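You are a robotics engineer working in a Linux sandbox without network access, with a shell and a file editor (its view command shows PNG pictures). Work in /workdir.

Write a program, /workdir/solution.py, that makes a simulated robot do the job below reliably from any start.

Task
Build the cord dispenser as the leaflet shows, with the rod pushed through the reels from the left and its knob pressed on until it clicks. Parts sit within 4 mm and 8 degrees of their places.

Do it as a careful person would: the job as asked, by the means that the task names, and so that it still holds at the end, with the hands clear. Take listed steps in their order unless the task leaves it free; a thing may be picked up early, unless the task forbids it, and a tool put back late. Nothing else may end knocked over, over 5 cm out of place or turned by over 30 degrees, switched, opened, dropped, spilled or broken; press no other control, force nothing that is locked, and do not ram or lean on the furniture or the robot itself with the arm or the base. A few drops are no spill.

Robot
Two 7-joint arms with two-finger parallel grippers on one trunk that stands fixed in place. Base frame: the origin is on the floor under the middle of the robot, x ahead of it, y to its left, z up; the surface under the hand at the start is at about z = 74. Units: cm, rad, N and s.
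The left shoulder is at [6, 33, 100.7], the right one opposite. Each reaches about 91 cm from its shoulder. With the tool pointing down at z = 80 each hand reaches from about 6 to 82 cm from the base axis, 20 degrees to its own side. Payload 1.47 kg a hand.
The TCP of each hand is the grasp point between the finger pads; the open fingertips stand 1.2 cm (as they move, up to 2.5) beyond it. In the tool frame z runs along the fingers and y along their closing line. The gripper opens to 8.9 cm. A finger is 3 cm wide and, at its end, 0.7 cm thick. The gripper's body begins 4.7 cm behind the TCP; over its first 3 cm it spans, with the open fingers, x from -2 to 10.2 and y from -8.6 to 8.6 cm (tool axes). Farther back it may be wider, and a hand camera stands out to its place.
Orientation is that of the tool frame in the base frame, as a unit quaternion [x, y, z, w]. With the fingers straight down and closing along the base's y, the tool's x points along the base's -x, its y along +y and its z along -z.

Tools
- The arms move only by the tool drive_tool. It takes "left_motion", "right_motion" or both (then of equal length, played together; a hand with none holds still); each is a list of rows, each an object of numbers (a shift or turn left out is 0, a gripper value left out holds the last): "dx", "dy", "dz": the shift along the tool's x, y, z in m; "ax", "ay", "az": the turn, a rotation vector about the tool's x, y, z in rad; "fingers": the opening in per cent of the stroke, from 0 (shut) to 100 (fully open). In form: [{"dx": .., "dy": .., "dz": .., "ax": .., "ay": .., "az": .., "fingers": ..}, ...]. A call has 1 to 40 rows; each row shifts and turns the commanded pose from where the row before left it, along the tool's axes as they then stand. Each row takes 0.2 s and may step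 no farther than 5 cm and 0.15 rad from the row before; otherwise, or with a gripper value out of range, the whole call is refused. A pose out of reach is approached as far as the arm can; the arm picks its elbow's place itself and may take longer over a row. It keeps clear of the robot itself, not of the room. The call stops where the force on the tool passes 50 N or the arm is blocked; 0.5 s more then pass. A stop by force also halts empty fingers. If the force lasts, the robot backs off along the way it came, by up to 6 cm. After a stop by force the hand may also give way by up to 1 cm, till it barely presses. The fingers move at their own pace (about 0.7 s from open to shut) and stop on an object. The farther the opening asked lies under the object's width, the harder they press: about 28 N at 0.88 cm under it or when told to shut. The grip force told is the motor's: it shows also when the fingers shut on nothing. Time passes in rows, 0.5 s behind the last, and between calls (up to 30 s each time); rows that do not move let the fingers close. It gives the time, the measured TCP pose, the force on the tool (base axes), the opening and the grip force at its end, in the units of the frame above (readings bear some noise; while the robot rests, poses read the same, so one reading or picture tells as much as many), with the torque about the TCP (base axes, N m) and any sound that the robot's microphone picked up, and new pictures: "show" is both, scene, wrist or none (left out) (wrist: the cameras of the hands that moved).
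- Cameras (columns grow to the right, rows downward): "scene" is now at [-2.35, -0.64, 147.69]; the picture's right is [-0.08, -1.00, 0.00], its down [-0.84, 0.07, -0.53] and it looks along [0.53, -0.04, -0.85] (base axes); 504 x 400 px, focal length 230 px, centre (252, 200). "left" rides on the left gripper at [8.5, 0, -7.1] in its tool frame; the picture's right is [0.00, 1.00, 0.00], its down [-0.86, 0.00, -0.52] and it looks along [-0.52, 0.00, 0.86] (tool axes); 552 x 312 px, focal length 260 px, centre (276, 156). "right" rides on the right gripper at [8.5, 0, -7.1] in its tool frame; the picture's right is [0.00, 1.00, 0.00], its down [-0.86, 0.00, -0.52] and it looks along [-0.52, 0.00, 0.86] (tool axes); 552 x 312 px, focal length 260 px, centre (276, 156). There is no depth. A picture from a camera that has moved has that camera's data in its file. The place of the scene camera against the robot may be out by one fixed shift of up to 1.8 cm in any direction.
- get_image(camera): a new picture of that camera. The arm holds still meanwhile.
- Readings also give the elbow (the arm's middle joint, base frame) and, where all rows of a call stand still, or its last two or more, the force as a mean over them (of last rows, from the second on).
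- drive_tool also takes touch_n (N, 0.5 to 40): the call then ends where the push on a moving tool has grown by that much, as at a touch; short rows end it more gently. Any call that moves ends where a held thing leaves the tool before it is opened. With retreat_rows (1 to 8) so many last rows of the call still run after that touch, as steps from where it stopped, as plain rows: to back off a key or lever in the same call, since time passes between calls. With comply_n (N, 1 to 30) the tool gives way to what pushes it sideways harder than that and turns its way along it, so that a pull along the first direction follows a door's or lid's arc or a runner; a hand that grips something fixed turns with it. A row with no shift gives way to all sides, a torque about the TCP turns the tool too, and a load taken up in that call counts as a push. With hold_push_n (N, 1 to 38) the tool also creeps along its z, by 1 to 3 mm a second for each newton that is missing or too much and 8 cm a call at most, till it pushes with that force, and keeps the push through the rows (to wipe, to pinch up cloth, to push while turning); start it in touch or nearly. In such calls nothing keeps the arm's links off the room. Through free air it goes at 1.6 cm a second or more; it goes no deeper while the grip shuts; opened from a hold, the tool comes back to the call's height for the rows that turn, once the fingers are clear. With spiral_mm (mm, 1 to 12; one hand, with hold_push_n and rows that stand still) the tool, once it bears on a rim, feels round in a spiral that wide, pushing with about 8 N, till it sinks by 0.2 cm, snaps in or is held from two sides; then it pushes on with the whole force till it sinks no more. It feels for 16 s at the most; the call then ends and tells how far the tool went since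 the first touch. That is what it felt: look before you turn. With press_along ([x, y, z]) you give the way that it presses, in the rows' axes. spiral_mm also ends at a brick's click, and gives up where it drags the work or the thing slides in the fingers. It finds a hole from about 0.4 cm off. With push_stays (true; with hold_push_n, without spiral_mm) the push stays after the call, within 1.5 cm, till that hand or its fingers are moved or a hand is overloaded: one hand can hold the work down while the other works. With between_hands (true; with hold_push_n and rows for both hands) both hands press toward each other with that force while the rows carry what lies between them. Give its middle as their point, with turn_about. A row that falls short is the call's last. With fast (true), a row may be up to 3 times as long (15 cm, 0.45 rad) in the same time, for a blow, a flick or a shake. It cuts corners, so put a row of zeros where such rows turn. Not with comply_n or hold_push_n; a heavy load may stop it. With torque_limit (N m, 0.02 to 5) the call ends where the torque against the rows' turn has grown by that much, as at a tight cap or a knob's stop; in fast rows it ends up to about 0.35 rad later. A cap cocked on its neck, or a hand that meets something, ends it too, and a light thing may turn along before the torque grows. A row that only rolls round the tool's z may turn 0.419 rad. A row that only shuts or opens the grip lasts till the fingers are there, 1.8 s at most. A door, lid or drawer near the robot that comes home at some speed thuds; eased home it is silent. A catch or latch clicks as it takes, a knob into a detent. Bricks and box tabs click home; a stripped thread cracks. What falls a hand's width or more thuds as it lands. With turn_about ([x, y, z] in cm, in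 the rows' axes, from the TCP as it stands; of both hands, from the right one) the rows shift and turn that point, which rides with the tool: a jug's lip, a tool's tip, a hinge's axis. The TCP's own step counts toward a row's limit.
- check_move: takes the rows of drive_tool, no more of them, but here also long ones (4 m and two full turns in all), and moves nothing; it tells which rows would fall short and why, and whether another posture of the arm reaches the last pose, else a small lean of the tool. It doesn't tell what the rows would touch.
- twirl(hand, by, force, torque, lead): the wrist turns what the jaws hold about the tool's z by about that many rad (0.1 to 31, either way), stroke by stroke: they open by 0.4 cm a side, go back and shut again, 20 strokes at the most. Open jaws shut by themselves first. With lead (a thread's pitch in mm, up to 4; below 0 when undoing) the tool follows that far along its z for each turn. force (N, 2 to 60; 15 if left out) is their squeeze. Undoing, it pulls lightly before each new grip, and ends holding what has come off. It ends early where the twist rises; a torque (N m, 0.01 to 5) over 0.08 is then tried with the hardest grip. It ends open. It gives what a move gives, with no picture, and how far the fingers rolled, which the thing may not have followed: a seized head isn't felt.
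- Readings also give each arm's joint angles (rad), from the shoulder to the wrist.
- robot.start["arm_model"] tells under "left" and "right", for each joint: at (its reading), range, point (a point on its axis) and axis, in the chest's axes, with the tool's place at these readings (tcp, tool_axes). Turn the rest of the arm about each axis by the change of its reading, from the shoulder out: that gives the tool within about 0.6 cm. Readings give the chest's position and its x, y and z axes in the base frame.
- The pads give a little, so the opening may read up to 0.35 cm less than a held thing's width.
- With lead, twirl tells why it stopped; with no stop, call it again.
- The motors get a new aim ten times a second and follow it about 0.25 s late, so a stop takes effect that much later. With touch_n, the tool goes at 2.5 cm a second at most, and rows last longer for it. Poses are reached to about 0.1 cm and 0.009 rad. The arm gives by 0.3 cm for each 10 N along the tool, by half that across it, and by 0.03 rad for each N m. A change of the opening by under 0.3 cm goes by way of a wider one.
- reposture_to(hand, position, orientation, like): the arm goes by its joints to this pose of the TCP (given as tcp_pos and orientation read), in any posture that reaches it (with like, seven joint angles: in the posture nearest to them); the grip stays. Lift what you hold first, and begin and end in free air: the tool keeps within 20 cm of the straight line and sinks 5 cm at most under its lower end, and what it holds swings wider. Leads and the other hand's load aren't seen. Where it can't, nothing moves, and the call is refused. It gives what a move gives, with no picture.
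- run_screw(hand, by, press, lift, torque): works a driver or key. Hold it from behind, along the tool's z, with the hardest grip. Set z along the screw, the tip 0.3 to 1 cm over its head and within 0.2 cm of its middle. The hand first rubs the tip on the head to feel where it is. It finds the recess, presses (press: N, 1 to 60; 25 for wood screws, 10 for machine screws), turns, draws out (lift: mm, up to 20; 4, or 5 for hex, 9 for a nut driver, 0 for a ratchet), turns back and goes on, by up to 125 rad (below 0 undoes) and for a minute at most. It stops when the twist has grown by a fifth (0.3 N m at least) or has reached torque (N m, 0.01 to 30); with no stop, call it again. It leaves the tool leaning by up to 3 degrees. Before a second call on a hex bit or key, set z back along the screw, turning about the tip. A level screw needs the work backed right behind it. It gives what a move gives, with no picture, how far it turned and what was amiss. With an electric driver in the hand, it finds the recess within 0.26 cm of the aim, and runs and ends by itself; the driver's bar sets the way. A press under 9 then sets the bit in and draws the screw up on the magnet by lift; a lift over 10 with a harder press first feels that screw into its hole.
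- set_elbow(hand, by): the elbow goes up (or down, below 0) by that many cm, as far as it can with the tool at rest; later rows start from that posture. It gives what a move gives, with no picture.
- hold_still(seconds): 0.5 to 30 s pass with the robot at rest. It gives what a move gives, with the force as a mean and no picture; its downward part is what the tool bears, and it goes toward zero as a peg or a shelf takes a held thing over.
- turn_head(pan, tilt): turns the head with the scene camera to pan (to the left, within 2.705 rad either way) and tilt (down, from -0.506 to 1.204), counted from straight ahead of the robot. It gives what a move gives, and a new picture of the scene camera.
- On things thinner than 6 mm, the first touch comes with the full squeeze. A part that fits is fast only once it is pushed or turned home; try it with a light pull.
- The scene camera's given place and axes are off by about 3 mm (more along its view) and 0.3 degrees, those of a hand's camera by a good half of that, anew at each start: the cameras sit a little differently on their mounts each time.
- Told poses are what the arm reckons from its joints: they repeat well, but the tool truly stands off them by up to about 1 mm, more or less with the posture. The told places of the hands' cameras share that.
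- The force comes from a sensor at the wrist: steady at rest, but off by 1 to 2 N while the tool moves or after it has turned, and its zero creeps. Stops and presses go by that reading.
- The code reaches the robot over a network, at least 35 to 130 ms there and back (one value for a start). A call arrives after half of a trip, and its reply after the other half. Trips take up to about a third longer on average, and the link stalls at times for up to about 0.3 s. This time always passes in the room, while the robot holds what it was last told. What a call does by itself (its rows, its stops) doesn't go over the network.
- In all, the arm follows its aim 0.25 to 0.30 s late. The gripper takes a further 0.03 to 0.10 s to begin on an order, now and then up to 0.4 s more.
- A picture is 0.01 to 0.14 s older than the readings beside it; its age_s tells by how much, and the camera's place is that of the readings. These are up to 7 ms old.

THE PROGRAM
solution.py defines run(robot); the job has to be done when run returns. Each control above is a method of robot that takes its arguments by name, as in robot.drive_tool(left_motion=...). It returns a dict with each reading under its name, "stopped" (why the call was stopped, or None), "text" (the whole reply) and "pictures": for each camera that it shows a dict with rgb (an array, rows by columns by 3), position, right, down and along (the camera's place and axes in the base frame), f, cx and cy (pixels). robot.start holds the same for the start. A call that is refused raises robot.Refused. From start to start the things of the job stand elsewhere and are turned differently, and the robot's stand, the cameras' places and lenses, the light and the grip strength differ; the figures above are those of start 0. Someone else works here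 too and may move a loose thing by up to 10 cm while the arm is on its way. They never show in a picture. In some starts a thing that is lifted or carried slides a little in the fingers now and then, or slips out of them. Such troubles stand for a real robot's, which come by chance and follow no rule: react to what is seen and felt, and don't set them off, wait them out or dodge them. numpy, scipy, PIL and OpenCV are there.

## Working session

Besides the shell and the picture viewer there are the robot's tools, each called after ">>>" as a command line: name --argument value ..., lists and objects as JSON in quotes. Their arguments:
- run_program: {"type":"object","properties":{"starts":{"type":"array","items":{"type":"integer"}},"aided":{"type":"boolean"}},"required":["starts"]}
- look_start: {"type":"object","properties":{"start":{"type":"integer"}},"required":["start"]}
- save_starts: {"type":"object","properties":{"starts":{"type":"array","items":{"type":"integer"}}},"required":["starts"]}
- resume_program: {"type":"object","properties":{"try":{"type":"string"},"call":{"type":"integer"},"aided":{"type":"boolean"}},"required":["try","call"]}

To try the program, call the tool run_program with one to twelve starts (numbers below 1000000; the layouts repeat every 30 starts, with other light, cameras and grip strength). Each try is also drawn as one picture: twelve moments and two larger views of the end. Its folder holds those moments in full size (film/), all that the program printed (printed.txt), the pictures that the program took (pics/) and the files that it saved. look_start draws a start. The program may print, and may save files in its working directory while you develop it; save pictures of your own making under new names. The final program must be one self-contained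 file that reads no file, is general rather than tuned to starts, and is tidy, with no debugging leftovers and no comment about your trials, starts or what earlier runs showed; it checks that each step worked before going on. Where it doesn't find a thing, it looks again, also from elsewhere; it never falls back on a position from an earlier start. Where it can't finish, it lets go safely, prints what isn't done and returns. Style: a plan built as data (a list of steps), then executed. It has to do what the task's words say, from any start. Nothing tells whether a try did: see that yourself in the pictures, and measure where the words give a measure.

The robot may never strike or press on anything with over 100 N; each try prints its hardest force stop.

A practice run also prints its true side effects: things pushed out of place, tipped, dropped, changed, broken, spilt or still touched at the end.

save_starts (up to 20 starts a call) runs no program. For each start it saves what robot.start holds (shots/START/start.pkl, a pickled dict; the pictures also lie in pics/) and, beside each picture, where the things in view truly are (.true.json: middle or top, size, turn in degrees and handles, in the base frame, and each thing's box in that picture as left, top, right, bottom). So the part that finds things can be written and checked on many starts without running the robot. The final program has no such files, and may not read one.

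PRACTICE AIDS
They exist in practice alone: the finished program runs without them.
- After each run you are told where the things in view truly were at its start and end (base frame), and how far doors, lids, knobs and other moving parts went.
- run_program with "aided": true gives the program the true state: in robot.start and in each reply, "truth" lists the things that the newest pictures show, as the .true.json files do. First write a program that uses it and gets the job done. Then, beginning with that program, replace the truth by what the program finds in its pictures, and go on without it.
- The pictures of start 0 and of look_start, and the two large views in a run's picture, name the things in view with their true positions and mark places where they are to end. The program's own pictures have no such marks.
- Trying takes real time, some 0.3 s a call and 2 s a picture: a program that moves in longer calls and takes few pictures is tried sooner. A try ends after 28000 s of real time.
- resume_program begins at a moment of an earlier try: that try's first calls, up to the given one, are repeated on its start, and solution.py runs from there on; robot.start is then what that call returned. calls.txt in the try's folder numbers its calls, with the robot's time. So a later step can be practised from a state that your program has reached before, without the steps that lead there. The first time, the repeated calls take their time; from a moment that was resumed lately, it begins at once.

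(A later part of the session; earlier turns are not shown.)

View /tmp/m.jpg

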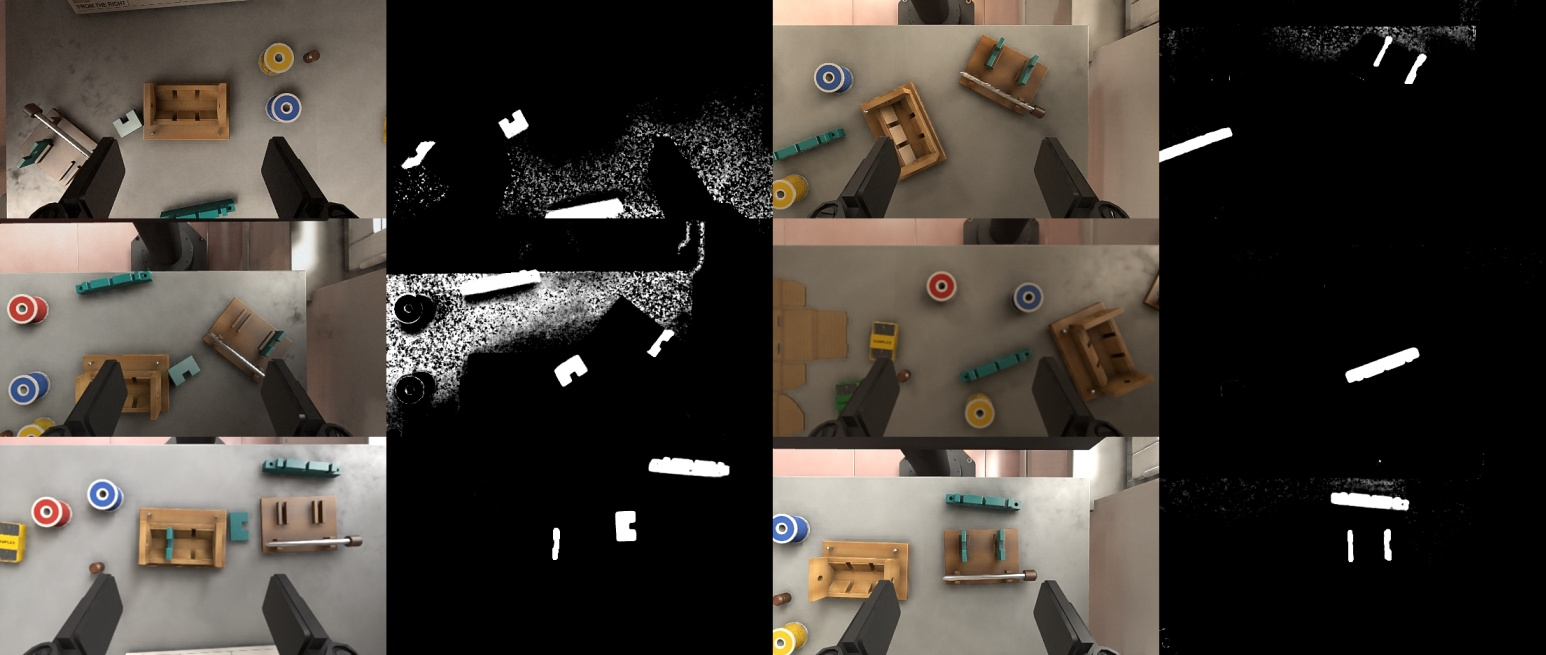

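```bash
cd /workdir; ls; ls dev dev/src; wc -l dev/src/*
```

```text
all_truth.txt
dev
pics
runs
shots
solution.py
start0
tt.py
dev:
base.py
build.sh
fit_base.py
fit_fing.py
fit_rest.py
fitlib.py
hooks.py
mont.py
off.py
resume.py
show.sh
src
src_v1
sub.py
t_leaf.py
t_plan.py
t_start.py
t_sur.py
t_vis.py
x_survey.py

dev/src:
1_geometry.py
2_shapes.py
3_vision.py
4_arms.py
5_world.py
6_grips.py
7_hands.py
8_job.py
   96 dev/src/1_geometry.py
  189 dev/src/2_shapes.py
  380 dev/src/3_vision.py
  145 dev/src/4_arms.py
  172 dev/src/5_world.py
   56 dev/src/6_grips.py
  485 dev/src/7_hands.py
  335 dev/src/8_job.py
 1858 total
```

```bash
cd /workdir; cat dev/src/0* dev/src/1_geometry.py dev/src/2_shapes.py 2>/dev/null
```

```text
"""Builds the cord dispenser: base, dividers, reels, rod, knob and comb, in the leaflet's order.

Lengths are in cm and angles in rad. A pose is a 4 x 4 matrix. Parts are found by fitting their
shapes to the pictures of the hand cameras, which are first calibrated on their own fingers.
"""
import collections
import contextlib
import functools
import itertools

import cv2
import numpy as np
from scipy.spatial import ConvexHull
from scipy.spatial.transform import Rotation

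PI = np.pi
TABLE = 74.0
TABLE_AREA = ((15.0, 95.0), (-60.0, 52.0))
X, Y, Z = np.eye(3)


class Trouble(Exception):
    """A step did not work out and has to be tried again."""


def first(pair):
    return pair[0]


# ---------------------------------------------------------------- poses

def unit(v):
    return np.asarray(v, float) / np.linalg.norm(v)


def pose(position=(0, 0, 0), axes=np.eye(3)):
    out = np.eye(4)
    out[:3, :3], out[:3, 3] = axes, position
    return out


def shift(x=0.0, y=0.0, z=0.0):
    return pose((x, y, z))


def turn(axis, by=1.0):
    return pose(axes=cv2.Rodrigues(np.asarray(axis, float) * by)[0])


def inverse(a):
    return pose(-a[:3, :3].T @ a[:3, 3], a[:3, :3].T)


def apply(a, points):
    return np.asarray(points, float) @ a[:3, :3].T + a[:3, 3]


def turn_between(a, b):
    """The rotation vector, in the axes of a, that takes a to b."""
    return Rotation.from_matrix(a[:3, :3].T @ b[:3, :3]).as_rotvec()


def angle(a, b):
    return float(np.linalg.norm(turn_between(a, b)))


def gap(a, b):
    return float(np.linalg.norm(a[:3, 3] - b[:3, 3]))


def alike(a, b, distance, swing):
    return gap(a, b) < distance and angle(a, b) < swing


def heading(a):
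    return float(np.arctan2(a[1, 0], a[0, 0]))


def wrap(yaw):
    return (yaw + PI) % (2 * PI) - PI


def blend(a, b, share):
    between = a @ turn(turn_between(a, b), share)
    return pose(a[:3, 3] + share * (b[:3, 3] - a[:3, 3]), between[:3, :3])


def frame(origin, z, x_hint):
    """The pose at origin with the given z axis and its x axis nearest to x_hint."""
    z = unit(z)
    y = unit(np.cross(z, x_hint))
    return pose(origin, np.column_stack([np.cross(y, z), y, z]))


DOWN = turn(Y, PI)


# ---------------------------------------------------------------- shapes

class Block:
    """A convex solid."""

    def __init__(self, corners):
        self.corners = np.asarray(corners, float)
        planes = ConvexHull(self.corners).equations
        self.planes = planes[np.unique(planes.round(4) + 0.0, axis=0, return_index=True)[1]]
        self.middle = self.corners.mean(0)
        self.radius = np.linalg.norm(self.corners - self.middle, axis=1).max()

    def distance(self, points):
        return (points @ self.planes[:, :3].T + self.planes[:, 3]).max(1)

    def outside(self, points):
        """How far all the points lie beyond one face."""
        return (points @ self.planes[:, :3].T + self.planes[:, 3]).min(0).max()

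    def edges(self):
        on = np.abs(self.corners @ self.planes[:, :3].T + self.planes[:, 3]) < 1e-3
        return [(self.corners[i], self.corners[j]) for i, j in itertools.combinations(range(len(on)), 2)
                if (on[i] & on[j]).sum() >= 2]

    def hides(self, points, eye, skin):
        start = points @ self.planes[:, :3].T + self.planes[:, 3] + skin
        rate = (eye - points) @ self.planes[:, :3].T + 1e-12
        enter = np.where(rate < 0, -start / rate, 0).max(1)
        leave = np.where(rate > 0, -start / rate, 1).min(1)
        return np.maximum(enter, 0) < np.minimum(leave, 1)


def box(xs, ys, zs):
    return Block(list(itertools.product(xs, ys, zs)))


def both(half, middle=0.0):
    return middle - half, middle + half


def line(a, b, spacing=0.35):
    """Rows of point and tangent along a straight edge."""
    a, b = np.asarray(a, float), np.asarray(b, float)
    count = max(2, int(np.linalg.norm(b - a) / spacing))
    share = (np.arange(count)[:, None] + 0.5) / count
    return np.hstack([a + share * (b - a), np.tile(unit(b - a), (count, 1))])


def ring(radius, z, count=0, place=np.eye(4)):
    """Rows of point and tangent along a circle round the z axis of place."""
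    count = count or max(14, int(radius * 20))
    t = np.arange(count) * 2 * PI / count
    c, s, zero = np.cos(t), np.sin(t), np.zeros(count)
    return np.hstack([apply(place, np.c_[radius * c, radius * s, zero + z]), np.c_[-s, c, zero] @ place[:3, :3].T])


class Shape:
    """Blocks with sharp edges, cones (z0, r0, z1, r1) round the z axis, and further visible edges.

    paint holds the convex pieces that bear its colour, stances its poses on the table (the usual one first)
    and period the turn about its z after which it looks the same (0 if it is round).
    """

    def __init__(self, colour, blocks=(), cones=(), marks=(), paint=None, stances=(np.eye(4),), period=0.0):
        self.colour, self.cones, self.stances, self.period = colour, cones, stances, period
        edges = list(marks)
        for block in blocks:
            rows = np.vstack([line(a, b) for a, b in block.edges()])
            for other in blocks:
                if other is not block:
                    rows = rows[other.distance(rows[:, :3]) > 0.01]
            edges.append(rows)
        self.edges = np.vstack(edges)
        self.blocks = list(blocks) + [Block(np.vstack([ring(r0, z0, 16), ring(r1, z1, 16)])[:, :3])
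                                      for z0, r0, z1, r1 in cones]
        self.corners = np.vstack([block.corners for block in self.blocks])
        self.middle = (self.corners.min(0) + self.corners.max(0)) / 2
        self.radius = np.linalg.norm(self.corners - self.middle, axis=1).max()
        self.paint = paint or [block.corners for block in self.blocks]
        self.painted = ConvexHull(np.vstack(self.paint)).area / 4
        self.paint_middle = np.vstack(self.paint).mean(0)

    def settled(self, place):
        """The pose at the height at which the shape rests on the table, if it is turned as in one of its stances."""
        for stance in self.stances:
            if abs(stance[2, 2] - place[2, 2]) < 0.05 and abs(TABLE + stance[2, 3] - place[2, 3]) < 0.35:
                return shift(z=TABLE + stance[2, 3] - place[2, 3]) @ place
        return place

    def outline(self, eye):
        """All edges, with the cones' contours as seen from eye."""
        rows = [self.edges]
        away = max(np.hypot(eye[0], eye[1]), 1e-6)
        toward = np.array([eye[0], eye[1], 0]) / away
        for z0, r0, z1, r1 in self.cones:
            cos = (r0 + (r1 - r0) * (eye[2] - z0) / (z1 - z0)) / away
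            if abs(cos) < 1:
                for side in (1, -1):
                    out = cos * toward + side * np.sqrt(1 - cos * cos) * np.cross(Z, toward)
                    rows.append(line(z0 * Z + r0 * out, z1 * Z + r1 * out, 0.25))
        return np.vstack(rows)


# The base's x points to its right, y to its back and z up from the table.
AXLE_Y, AXLE_Z = 1.15, 4.9
BEVEL_Z, FLOOR_Z, WALL_X, WALL_Z, RAIL_Y, RAIL_Z = 1.4, 1.6, 7.0, 6.2, 3.7, 3.3
SLOT_X, BAY_X, PIN_X, PIN_Y = 2.15, 4.27, 6.4, -4.25
REEL_R, REEL_W, REEL_Z = 2.8, 3.0, 4.6
ROD_LENGTH, KNOB_R, KNOB_LENGTH = 15.6, 1.1, 2.2
ALONG_AXLE = shift(0, AXLE_Y, AXLE_Z) @ turn(Y, PI / 2)
UPRIGHT = np.eye(4)


def base_shape():
    blocks, marks = [box(both(8.5), both(5.65), (0.15, BEVEL_Z))], []
    for s in (1, -1):
        blocks.append(box((6 * s, WALL_X * s), both(RAIL_Y, AXLE_Y), (BEVEL_Z, WALL_Z)))
        blocks.append(box(both(6), (AXLE_Y + 2.9 * s, AXLE_Y + RAIL_Y * s), (BEVEL_Z, RAIL_Z)))
        for span in ((-6, -SLOT_X - 0.44), both(SLOT_X - 0.44), (SLOT_X + 0.44, 6)):
            blocks.append(Block([(x, AXLE_Y + y * s, z) for x in span
                                 for y, z in ((0.97, 1.48), (2.9, 1.48), (2.9, RAIL_Z))]))
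        marks += [ring(0.54, 6 * s, place=ALONG_AXLE), ring(0.68, WALL_X * s, place=ALONG_AXLE)]
    return Shape("wood", blocks, marks=marks, period=2 * PI)


def divider_shape():
    spans = (((-2.85, -0.8), 3.7), ((-0.8, 0.8), 2.3), ((0.8, 2.85), 3.7))
    return Shape("teal", [box(both(0.4), ys, (0, top)) for ys, top in spans],
                 stances=[UPRIGHT, shift(z=0.4) @ turn(Y, PI / 2)], period=PI)


def comb_shape():
    teeth = [box((a * s, b * s), both(0.8), (2, 3)) for a, b in ((0.3, 3.95), (4.55, 5.5)) for s in (1, -1)]
    holes = [ring(0.34, z, place=shift(PIN_X * s)) for s in (1, -1) for z in (0, 2)]
    return Shape("teal", [box(both(7.4), both(0.8), (0, 2))] + teeth, marks=holes,
                 stances=[UPRIGHT, shift(z=0.8) @ turn(X, PI / 2)], period=PI)


def reel_shape(colour):
    half, inner = REEL_W / 2, REEL_W / 2 - 0.23
    faces = [ring(r, z) for r in (REEL_R, 2.4, 1.1, 0.76) for z in both(half)]
    faces += [ring(r, z) for r in (REEL_R, 2.6) for z in both(inner)]
    cones = [(-half, REEL_R, -inner, REEL_R), (-inner, 2.6, inner, 2.6), (inner, REEL_R, half, REEL_R)]
    paint = [np.vstack([ring(2.5, z, 16) for z in both(half - 0.1)])[:, :3]]
    return Shape(colour, cones=cones, marks=faces, paint=paint, stances=[shift(z=half)])


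def knob_shape(cones, marks, stances):
    """The knob and the rod's head have their open face at z = 0 and their closed end below it."""
    own = [(-KNOB_LENGTH, 0.82, -1.85, KNOB_R), (-1.85, KNOB_R, 0, KNOB_R)]
    rims = [ring(0.82, -KNOB_LENGTH), ring(KNOB_R, -1.85), ring(KNOB_R, 0)]
    return Shape("brown", cones=own + cones, marks=rims + marks, paint=[np.vstack(rims)[:, :3]], stances=stances)


def leaflet_print():
    """Points on the leaflet's leaning sheet, and for each whether a strongly coloured drawing covers it."""
    drawings = (((-19, -11), (16.5, 21)), ((-7.5, -2.5), (17.5, 22.5)), ((2, 7.5), (19.2, 22.5)),
                ((-14.7, -12.6), (4.8, 7)), ((-12.6, -10.4), (11.4, 13.4)), ((-7.2, -1), (4.9, 7.3)),
                ((1.3, 9.2), (4.3, 9.2)), ((11, 19.5), (3.6, 9.2)))
    grid = list(itertools.product(np.arange(-22, 23, 1.7), np.arange(0.5, 24, 1.7)))
    drawn = [any(a < u < b and c < v < d for (a, b), (c, d) in drawings) for u, v in grid]
    return apply(shift(0, -9.15, 0.68) @ turn(X, 1.05), [(u, v, 0) for u, v in grid]), np.array(drawn)


def leaflet_shape():
    section = ((-10.3, 0), (-10.3, 1), (4.8, 27.5), (6.5, 27.5), (10, 0))
    return Shape("print", [Block([(x, y, z) for x in both(22) for y, z in section])], period=2 * PI)


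SHAPES = {
    "base": base_shape(),
    "red reel": reel_shape("red"),
    "yellow reel": reel_shape("yellow"),
    "blue reel": reel_shape("blue"),
    "yellow case": Shape("yellow", [box(both(3.8), both(2.3), (0, 1.7))], period=PI),
    "green case": Shape("green", [box(both(3.8), both(2.3), (0, 1.7))], period=PI),
    "comb": comb_shape(),
    "rest": Shape("brown", [box(both(7.5), both(5.5), (0, 0.8))], period=2 * PI),
    "first divider": divider_shape(),
    "second divider": divider_shape(),
    "rod": knob_shape([(0, 0.49, ROD_LENGTH - 0.7, 0.49), (ROD_LENGTH - 0.7, 0.49, ROD_LENGTH, 0.18)],
                      [ring(0.18, ROD_LENGTH, 8)], [shift(z=KNOB_R) @ turn(Y, PI / 2 + 0.04)]),
    "knob": knob_shape([], [ring(0.52, 0)], [DOWN, shift(z=KNOB_R) @ turn(Y, PI / 2)]),
    "leaflet": leaflet_shape(),
}
ON_REST = {"first divider": shift(3.5, -2.27, 0.8), "second divider": shift(-3.5, -2.27, 0.8),
           "rod": shift(-7.9, 3.7, 2.7) @ turn(Y, PI / 2)}
```

```bash
cd /workdir; cat dev/src/3_vision.py
```

```text
# ---------------------------------------------------------------- pictures

CAMERA_MOUNT = pose((8.5, 0, -7.056), Rotation.from_rotvec((-0.4258, -0.4258, 1.5277)).as_matrix())

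# Hue range in degrees and the saturation from which a pixel counts half.
COLOURS = {"wood": (22, 38, 0.28), "brown": (8, 34, 0.24), "red": (-18, 10, 0.36), "yellow": (38, 60, 0.45),
           "green": (105, 155, 0.28), "teal": (163, 200, 0.24), "blue": (208, 240, 0.28), "print": (-30, 330, 0.36),
           "dark brown": (10, 25, 0.24)}

ON_TABLE = np.array([3, 3, 0.05, 0.003, 0.003, 0.5])
LOOSE = np.array([1, 1, 1, 0.25, 0.25, 0.25])
IN_FINGERS = np.array([0.6, 0.03, 0.6, 0.012, 0.2, 0.012])
AT_REST = np.array([0.03, 0.03, 0.03, 0.012, 0.012, 0.012])


def fingertip(opening):
    """How far the fingertips stand beyond the TCP."""
    return float(np.interp(opening, (0, 1.8, 3.6, 5.3, 6.2, 7.1, 8, 8.9), (2.45, 2.5, 2.43, 2.24, 2.06, 1.83, 1.55, 1.2)))


@functools.cache
def finger_blocks(opening):
    tip, half, blocks = fingertip(opening), opening / 2, []
    for s in (1, -1):
        blocks.append(box(both(1.5), (half * s, (half + 0.75) * s), (tip - 5.2, tip)))
        blocks.append(box(both(0.9), (half * s + 0.1 * s, (half + 1.4) * s), (tip - 5.5, tip - 2.3)))
        blocks.append(Block([(x, y * s, z) for x in both(1.9) for y, z in (
            (half + 0.3, tip - 4.9), (half + 1.9, tip - 4.9), (half + 4.1, tip - 7), (half + 4.1, -10), (0.3, -10))]))
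    return blocks


class View:
    """A picture with its camera's pose and the solids (pose, blocks) that stand in front of things."""

    def __init__(self, picture, camera, screens=()):
        self.rgb = np.asarray(picture["rgb"])
        self.camera, self.screens = camera, list(screens)
        self.focal, self.centre = picture["f"], np.array([picture["cx"], picture["cy"]]) - 0.5
        self.height, self.width = self.rgb.shape[:2]
        self.smooth = cv2.GaussianBlur(self.rgb.astype(np.float32), (0, 0), 0.6)
        self.open = self.uncovered(self.screens)
        top, low = self.smooth.max(2), self.smooth.min(2)
        grey = self.smooth[(top - low < 0.35 * top) & (top > 45) & (top < 245) & self.open]
        if len(grey) < 500:
            grey = np.full((1, 3), 128.0)
        self.level = float(np.median(grey))
        tint = np.median(grey / grey.mean(1, keepdims=True), axis=0).astype(np.float32)
        self.hsv = cv2.cvtColor(self.smooth / tint, cv2.COLOR_RGB2HSV)
        self.masks = {}

    @property
    def eye(self):
        return self.camera[:3, 3]

    def project(self, points):
        local = (points - self.eye) @ self.camera[:3, :3]
        return local[:, :2] / np.maximum(local[:, 2:], 0.5) * self.focal + self.centre

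    def ray(self, pixel):
        return unit(self.camera[:3, :3] @ np.r_[(pixel - self.centre) / self.focal, 1])

    def on_level(self, pixel, z):
        """Where the ray through a pixel meets the height z."""
        ray = self.ray(pixel)
        return self.eye + ray * (z - self.eye[2]) / min(ray[2], -0.02)

    def scale_at(self, point):
        """Pixels per cm."""
        return self.focal / np.linalg.norm(point - self.eye)

    def within(self, pixels, margin=2):
        return ((pixels >= margin) & (pixels < np.array([self.width, self.height]) - 1 - margin)).all(1)

    def shows(self, shape, place):
        """The share of a shape that lies in the picture and clear of the hands."""
        points = apply(place, shape.edges[:, :3])
        pixels = self.project(points)
        columns, rows = pixels[self.within(pixels) & ((points - self.eye) @ self.camera[:3, 2] > 2)].astype(int).T
        return self.open[rows, columns].sum() / len(points)

    def draw(self, place, corner_sets, scale=1.0):
        canvas = np.zeros((int(self.height * scale), int(self.width * scale)), np.uint8)
        for corners in corner_sets:
            points = apply(place, corners)
            if ((points - self.eye) @ self.camera[:3, 2]).max() > 1:
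                pixels = ((self.project(points) + 0.5) * scale - 0.5) * 8
                cv2.fillConvexPoly(canvas, cv2.convexHull(np.round(pixels).astype(np.int32)), 1, shift=3)
        return canvas

    def uncovered(self, solids):
        covered = np.zeros((self.height, self.width), np.uint8)
        for place, blocks in solids:
            covered |= self.draw(place, [block.corners for block in blocks])
        return cv2.dilate(covered, np.ones((3, 3), np.uint8)) == 0

    def mask(self, colour):
        """How much each pixel is of this colour, from 0 to 1."""
        if colour not in self.masks:
            low, high, strength = COLOURS[colour]
            hue, saturation, value = np.moveaxis(self.hsv, 2, 0)
            hue, shade = (hue + 30) % 360 - 30, np.clip(0.5 * (55 - value), 0, 15)
            self.masks[colour] = (np.clip((np.minimum(hue - low, high - hue) + shade) / 4 + 0.5, 0, 1)
                                  * np.clip((saturation - strength) / 0.16 + 0.5, 0, 1)
                                  * np.clip((value - 8) / 10, 0, 1)).astype(np.float32)
        return self.masks[colour]

    def edge_offsets(self, pixels, normals, reach):
        """Along each normal: the offset of the likeliest edge within reach, and its strength."""
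        steps = np.arange(-reach - 1, reach + 1.01, 0.5)
        profile = 0
        for aside in (-1, 0, 1):
            at = pixels + aside * normals[:, ::-1] * (1, -1)
            grid = (at[:, None] + steps[None, :, None] * normals[:, None]).astype(np.float32)
            profile = profile + cv2.remap(self.smooth, grid[..., 0], grid[..., 1], cv2.INTER_LINEAR,
                                          borderMode=cv2.BORDER_REPLICATE) / 3
        slope = np.linalg.norm(profile[:, 2:] - profile[:, :-2], axis=2) * 110 / self.level
        steps = steps[1:-1]
        peak = (slope[:, 1:-1] >= slope[:, :-2]) & (slope[:, 1:-1] >= slope[:, 2:])
        best = (peak * np.sqrt(slope[:, 1:-1]) * np.exp(-0.5 * (steps[1:-1] / reach) ** 2)).argmax(1) + 1
        rows = np.arange(len(slope))
        a, b, c = (slope[rows, best + k] for k in (-1, 0, 1))
        offsets = steps[best] + 0.5 * np.clip(0.5 * (a - c) / np.minimum(a - 2 * b + c, -1e-6), -1, 1)
        return offsets, peak[rows, best - 1] * np.clip((b - 2.5) / 9, 0, 1)


def hidden(points, eye, solids, skin):
    out = np.zeros(len(points), bool)
    for place, blocks in solids:
        back = inverse(place)
        local, local_eye = apply(back, points), apply(back, eye)
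        for block in blocks:
            out |= block.hides(local, local_eye, skin)
    return out


def visible_edges(shape, place, view, others):
    """Rows of point and tangent, in the shape's frame, of the edges that the view shows."""
    rows = shape.outline(apply(inverse(place), view.eye))
    points = apply(place, rows[:, :3])
    keep = view.within(view.project(points)) & ((points - view.eye) @ view.camera[:3, 2] > 2)
    rows, points = rows[keep], points[keep]
    return rows[~(hidden(points, view.eye, [(place, shape.blocks)], 0.05)
                  | hidden(points, view.eye, list(others) + view.screens, -0.03))]


def edge_matches(rows, place, view, reach):
    """For each edge point: the matching pixel, the normal there, the misfit and the strength of the edge."""
    points = apply(place, rows[:, :3])
    pixels = view.project(points)
    along = view.project(points + 0.01 * rows[:, 3:] @ place[:3, :3].T) - pixels
    normals = along[:, ::-1] * (-1, 1) / (np.linalg.norm(along, axis=1, keepdims=True) + 1e-12)
    nearness = max(1.0, 17 / np.linalg.norm(points.mean(0) - view.eye))
    offsets, strength = view.edge_offsets(pixels, normals, reach * nearness)
    return pixels + offsets[:, None] * normals, normals, offsets / nearness, strength


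def refine(shape, place, views, spread, axes=np.eye(3), others=(), reaches=(5, 3, 2, 1.5), anchor=None):
    """Moves the shape onto the views' edges. spread tells how far it may shift and turn along axes from anchor."""
    anchor = place if anchor is None else anchor
    for reach in reaches:
        matches = []
        for view in views:
            rows = visible_edges(shape, place, view, others)
            if len(rows) > 5:
                matches.append((view, rows[:, :3]) + edge_matches(rows, place, view, reach))
        for _ in range(3):
            middle = apply(place, shape.middle)
            drift = np.r_[(middle - apply(anchor, shape.middle)) @ axes,
                          anchor[:3, :3] @ turn_between(anchor, place) @ axes]
            normal, gradient = np.diag(spread ** -2.0), drift / spread ** 2
            if not shape.period:
                normal[3:, 3:] += 1e6 * np.outer(place[:3, 2] @ axes, place[:3, 2] @ axes)
            for view, local, targets, normals, _, strength in matches:
                points = apply(place, local)
                seen = (points - view.eye) @ view.camera[:3, :3]
                residual = ((view.project(points) - targets) * normals).sum(1)
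                push = np.c_[normals, -(normals * seen[:, :2]).sum(1) / seen[:, 2]] * view.focal / seen[:, 2:]
                push = push @ view.camera[:3, :3].T
                jacobian = np.hstack([push @ axes, np.cross(points - middle, push) @ axes])
                weight = strength / (1 + (residual / max(0.5, reach / 3)) ** 2) * min(1, 60 / len(points)) / 0.3
                normal = normal + jacobian.T @ (jacobian * weight[:, None])
                gradient = gradient + jacobian.T @ (weight * residual)
            step = -np.linalg.solve(normal, gradient)
            place = pose(middle + axes @ step[:3]) @ turn(axes @ step[3:]) @ pose(-middle) @ place
    return place


def agreement(shape, place, view, others=(), trust=0.0):
    """From 0 to 1: how well edges and colour in the view bear the shape out. None if too little of it shows.

    trust is the least that the colour counts for.
    """
    rows = visible_edges(shape, place, view, others)
    if len(rows) < 0.12 * len(shape.edges):
        return None
    _, _, offsets, strength = edge_matches(rows, place, view, 3)
    edges = np.mean(strength / (1 + offsets ** 4))
    probes = apply(place, np.vstack([shape.middle, 0.8 * shape.edges[::4, :3] + 0.2 * shape.middle]))
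    in_front = [(p, [b for b in blocks if hidden(probes, view.eye, [(p, [b])], 0.05).any()]) for p, blocks in others]
    area = (view.draw(place, shape.paint) > 0) & view.open & view.uncovered(in_front)
    if area.sum() < 25:
        return None
    return float(edges * np.clip(view.mask(shape.colour)[area].mean() / 0.55, trust, 1))


class Patches:
    """The patches of a colour in a view that none of the given solids explains."""

    def __init__(self, view, colour, solids, scale):
        free = view.open & view.uncovered(solids)
        mask = view.mask(colour) * free
        self.view, self.scale = view, scale
        self.evidence = cv2.resize(np.where(free, mask, 0.3).astype(np.float32), None, fx=scale, fy=scale,
                                   interpolation=cv2.INTER_AREA)
        _, _, stats, centres = cv2.connectedComponentsWithStats((mask > 0.5).astype(np.uint8))
        self.areas, self.centres = stats[1:, cv2.CC_STAT_AREA], centres[1:]

    def sized_like(self, shape):
        """The middles of the patches over the table, those nearest to the shape's size first."""
        found = []
        for area, centre in zip(self.areas, self.centres):
            spot = self.view.on_level(centre, TABLE + 1.5)
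            share = area / self.view.scale_at(spot) ** 2 / shape.painted
            if 0.1 < share < 12 and all(a < v < b for v, (a, b) in zip(spot, TABLE_AREA)):
                found.append((abs(np.log(share)), centre))
        return [centre for _, centre in sorted(found, key=first)]

    def vote(self, shape, place, reach):
        """Slides the shape's outline by up to reach cm: the best score and the pixel of the paint's middle there."""
        middle = apply(place, shape.paint_middle)
        pixel, inside = self.view.project(middle[None])[0], self.view.draw(place, shape.paint, self.scale)
        if inside.sum() < 6:
            return -1.0, pixel
        x, y, w, h = cv2.boundingRect(inside)
        rim, reach = max(2, int(0.12 * np.sqrt(inside.sum()))), int(reach * self.view.scale_at(middle) * self.scale) + 1
        inside = np.pad(inside[y:y + h, x:x + w], rim)
        band = cv2.dilate(inside, np.ones((2 * rim + 1,) * 2, np.uint8)) - inside
        template = (inside / inside.sum() - 0.6 * band / band.sum()).astype(np.float32)
        pad = reach + rim
        window = cv2.copyMakeBorder(self.evidence, *[pad] * 4, cv2.BORDER_CONSTANT)[y:y + h + 2 * pad, x:x + w + 2 * pad]
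        _, score, _, best = cv2.minMaxLoc(cv2.matchTemplate(window, template, cv2.TM_CCORR))
        return score, pixel + (np.array(best) - reach) / self.scale


def centred(shape, attitude, point):
    """The pose with this attitude that has the middle of the shape's paint at the point."""
    return pose(point - apply(attitude, shape.paint_middle)) @ attitude


def distinct(shape, scored, keep):
    """The best poses, of which no two are alike."""
    chosen = []
    for _, place in sorted(scored, key=first, reverse=True):
        if len(chosen) == keep:
            break
        swings = [angle(place, p) if shape.period else np.linalg.norm(place[:3, 2] - p[:3, 2]) for p in chosen]
        if all(gap(place, p) > 2 or swing > 0.45 for p, swing in zip(chosen, swings)):
            chosen.append(place)
    return chosen


def standing_poses(shape, view, others):
    """Rough poses of a shape in its usual stance on the table."""
    patches, stance = Patches(view, shape.colour, others, 0.5 if shape.radius > 5 else 1.0), shape.stances[0]
    height, found = TABLE + apply(stance, shape.paint_middle)[2], []
    for centre, yaw in itertools.product(patches.sized_like(shape)[:5], np.arange(0, shape.period or 0.1, PI / 18)):
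        place = centred(shape, turn(Z, yaw) @ stance, view.on_level(centre, height))
        score, pixel = patches.vote(shape, place, min(0.6 * shape.radius, 5))
        if score > 0.15:
            found.append((score, centred(shape, place, view.on_level(pixel, height))))
    return distinct(shape, found, 4)


def crossing(views, pixels):
    """The point nearest to the rays through one pixel of each view, and how far they miss it."""
    across = [np.eye(3) - np.outer(ray, ray) for ray in map(View.ray, views, pixels)]
    point = np.linalg.solve(sum(across) + 1e-9 * np.eye(3), sum(a @ view.eye for a, view in zip(across, views)))
    return point, np.linalg.norm(across[0] @ (point - views[0].eye))


@functools.cache
def attitudes(shape):
    """Turns of a shape that cover all its looks."""
    count = 110 if shape.period else int(17 * max(3, shape.radius) ** 2)
    turns = []
    for k in range(count):
        tipped = turn(Z, k * PI * (3 - np.sqrt(5))) @ turn(Y, np.arccos(1 - (2 * k + 1) / count))
        turns += [tipped @ turn(Z, roll) for roll in np.arange(0, shape.period or 0.1, PI / 9)]
    return turns


def tumbled_poses(shape, views, lookalikes):
    """Rough poses of a shape in any attitude, from the patches of its colour that two views share."""
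    colour = "dark brown" if shape.colour == "brown" else shape.colour
    patches = [Patches(view, colour, lookalikes, 0.5 if shape.radius > 3 and shape.painted > 8 else 1.0) for view in views]

    def by_colour(place, reach):
        scores, pixels = zip(*[patch.vote(shape, place, reach) for patch in patches])
        point, miss = crossing(views, pixels)
        return np.mean(scores) - 0.2 * miss, centred(shape, place, point)

    def by_edges(score, place):
        for view in views:
            _, _, offsets, strength = edge_matches(shape.outline(apply(inverse(place), view.eye))[::2], place, view, 4)
            score += 0.5 * np.mean(strength / (1 + (offsets / 3) ** 2))
        return score, place

    def wriggled(place):
        best = by_edges(*by_colour(place, 0.4))
        for step, axis in itertools.product((0.16, -0.16, 0.07, -0.07), (X, Y, Z)):
            tried = centred(shape, turn(axis, step) @ best[1], apply(best[1], shape.paint_middle))
            best = max(best, by_edges(*by_colour(tried, 0.4)), key=first)
        return best

    points, found = [], []
    for pixels in sorted_pairs(*[patch.sized_like(shape)[:6] for patch in patches]):
        point, miss = crossing(views, pixels)
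        if (miss < 0.5 + 0.1 * shape.radius and TABLE - 1 < point[2] < TABLE + 11
                and all(np.linalg.norm(point - other) > 2 for other in points)):
            points.append(point)
    for point in points[:3]:
        places = [centred(shape, attitude, point) for attitude in attitudes(shape)]
        votes = [by_colour(place, 0.3 * np.sqrt(shape.painted)) for place in places
                 if -1.5 < apply(place, shape.corners)[:, 2].min() - TABLE and apply(place, shape.middle)[2] < TABLE + 11]
        least = max(0.1, 0.7 * max(map(first, votes), default=0))
        found += [by_edges(*vote) for vote in votes if vote[0] > least]
    return distinct(shape, [wriggled(place) for place in distinct(shape, found, 16)], 12)


def sorted_pairs(some, others):
    """All pairs from two lists, those from their beginnings first."""
    return [(a, b) for _, a, b in sorted(((i + j, a, b) for i, a in enumerate(some) for j, b in enumerate(others)), key=first)]


def find_leaflet(views, others):
    """The pose, facing the robot, at which the leaflet's drawings best explain the leftover colour, or None."""
    points, drawn = leaflet_print()
    masks = [cv2.GaussianBlur(view.mask("print"), (0, 0), 1.5) * view.uncovered(others) for view in views]

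    def best_of(xs, ys, yaws):
        spots, found = np.array([(x, y, TABLE) for x in xs for y in ys]), []
        for yaw in yaws:
            placed, votes = (spots[:, None] + apply(turn(Z, yaw), points)).reshape(-1, 3), 0
            for view, mask in zip(views, masks):
                pixels = view.project(placed).astype(np.float32).reshape(len(spots), -1, 2)
                seen, coloured = (cv2.remap(np.float32(image), pixels, None, cv2.INTER_NEAREST)
                                  for image in (view.open, mask * view.open))
                votes = votes + np.where(drawn, coloured - 0.2 * seen, -0.4 * coloured).sum(1)
            found.append((votes.max(), *spots[votes.argmax(), :2], yaw))
        return max(found)

    _, x, y, yaw = best_of(np.arange(56, 100, 2), np.arange(-26, 28, 2), np.arange(-0.4, 0.41, 0.1) - PI / 2)
    nearby = np.linspace(-1, 1, 7)
    votes, x, y, yaw = best_of(x + 1.5 * nearby, y + 1.5 * nearby, yaw + 0.08 * nearby)
    return shift(x, y, TABLE) @ turn(Z, yaw) if votes > 7 else None


def finger_edges(opening):
    """The edges that the fingers show against the background."""
    half, tip, rows = opening / 2, fingertip(opening) - 0.15, []
    for s in (1, -1):
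        rows += [line((1.5, (half + 0.25) * s, tip), (1.5, (half + 0.68) * s, tip), 0.09),
                 line((1.5, (half + 0.765) * s, tip - 0.15), (1.5, (half + 0.765) * s, tip - 2), 0.13),
                 line((1.1, half * s, tip), (-1.2, half * s, tip), 0.16),
                 line((-1.443, half * s, tip - 0.3), (-1.443, half * s, tip - 2.8), 0.17),
                 line((0.8, (half + 1.386) * s, tip - 2.6), (0.8, (half + 1.386) * s, tip - 4.4), 0.15)]
    return np.vstack(rows)


def camera_on_fingers(pictures, opening):
    """The camera's true pose in the tool frame, from pictures of the open fingers, and how well they fit."""
    fingers = Shape(None, cones=[(-9, 0.1, -8.9, 0.1)], marks=[finger_edges(opening)], period=PI)
    fingers.middle = CAMERA_MOUNT[:3, 3]
    views = [View(picture, CAMERA_MOUNT) for picture in pictures]
    place = refine(fingers, UPRIGHT, views, np.array([0.4, 0.4, 0.4, 0.003, 0.003, 0.003]),
                   reaches=(12, 9, 6, 4, 3, 2, 1.5))
    fits = [edge_matches(fingers.edges, place, view, 3)[2:] for view in views]
    return inverse(place) @ CAMERA_MOUNT, float(np.mean([s / (1 + o ** 4) for o, s in fits]))
```

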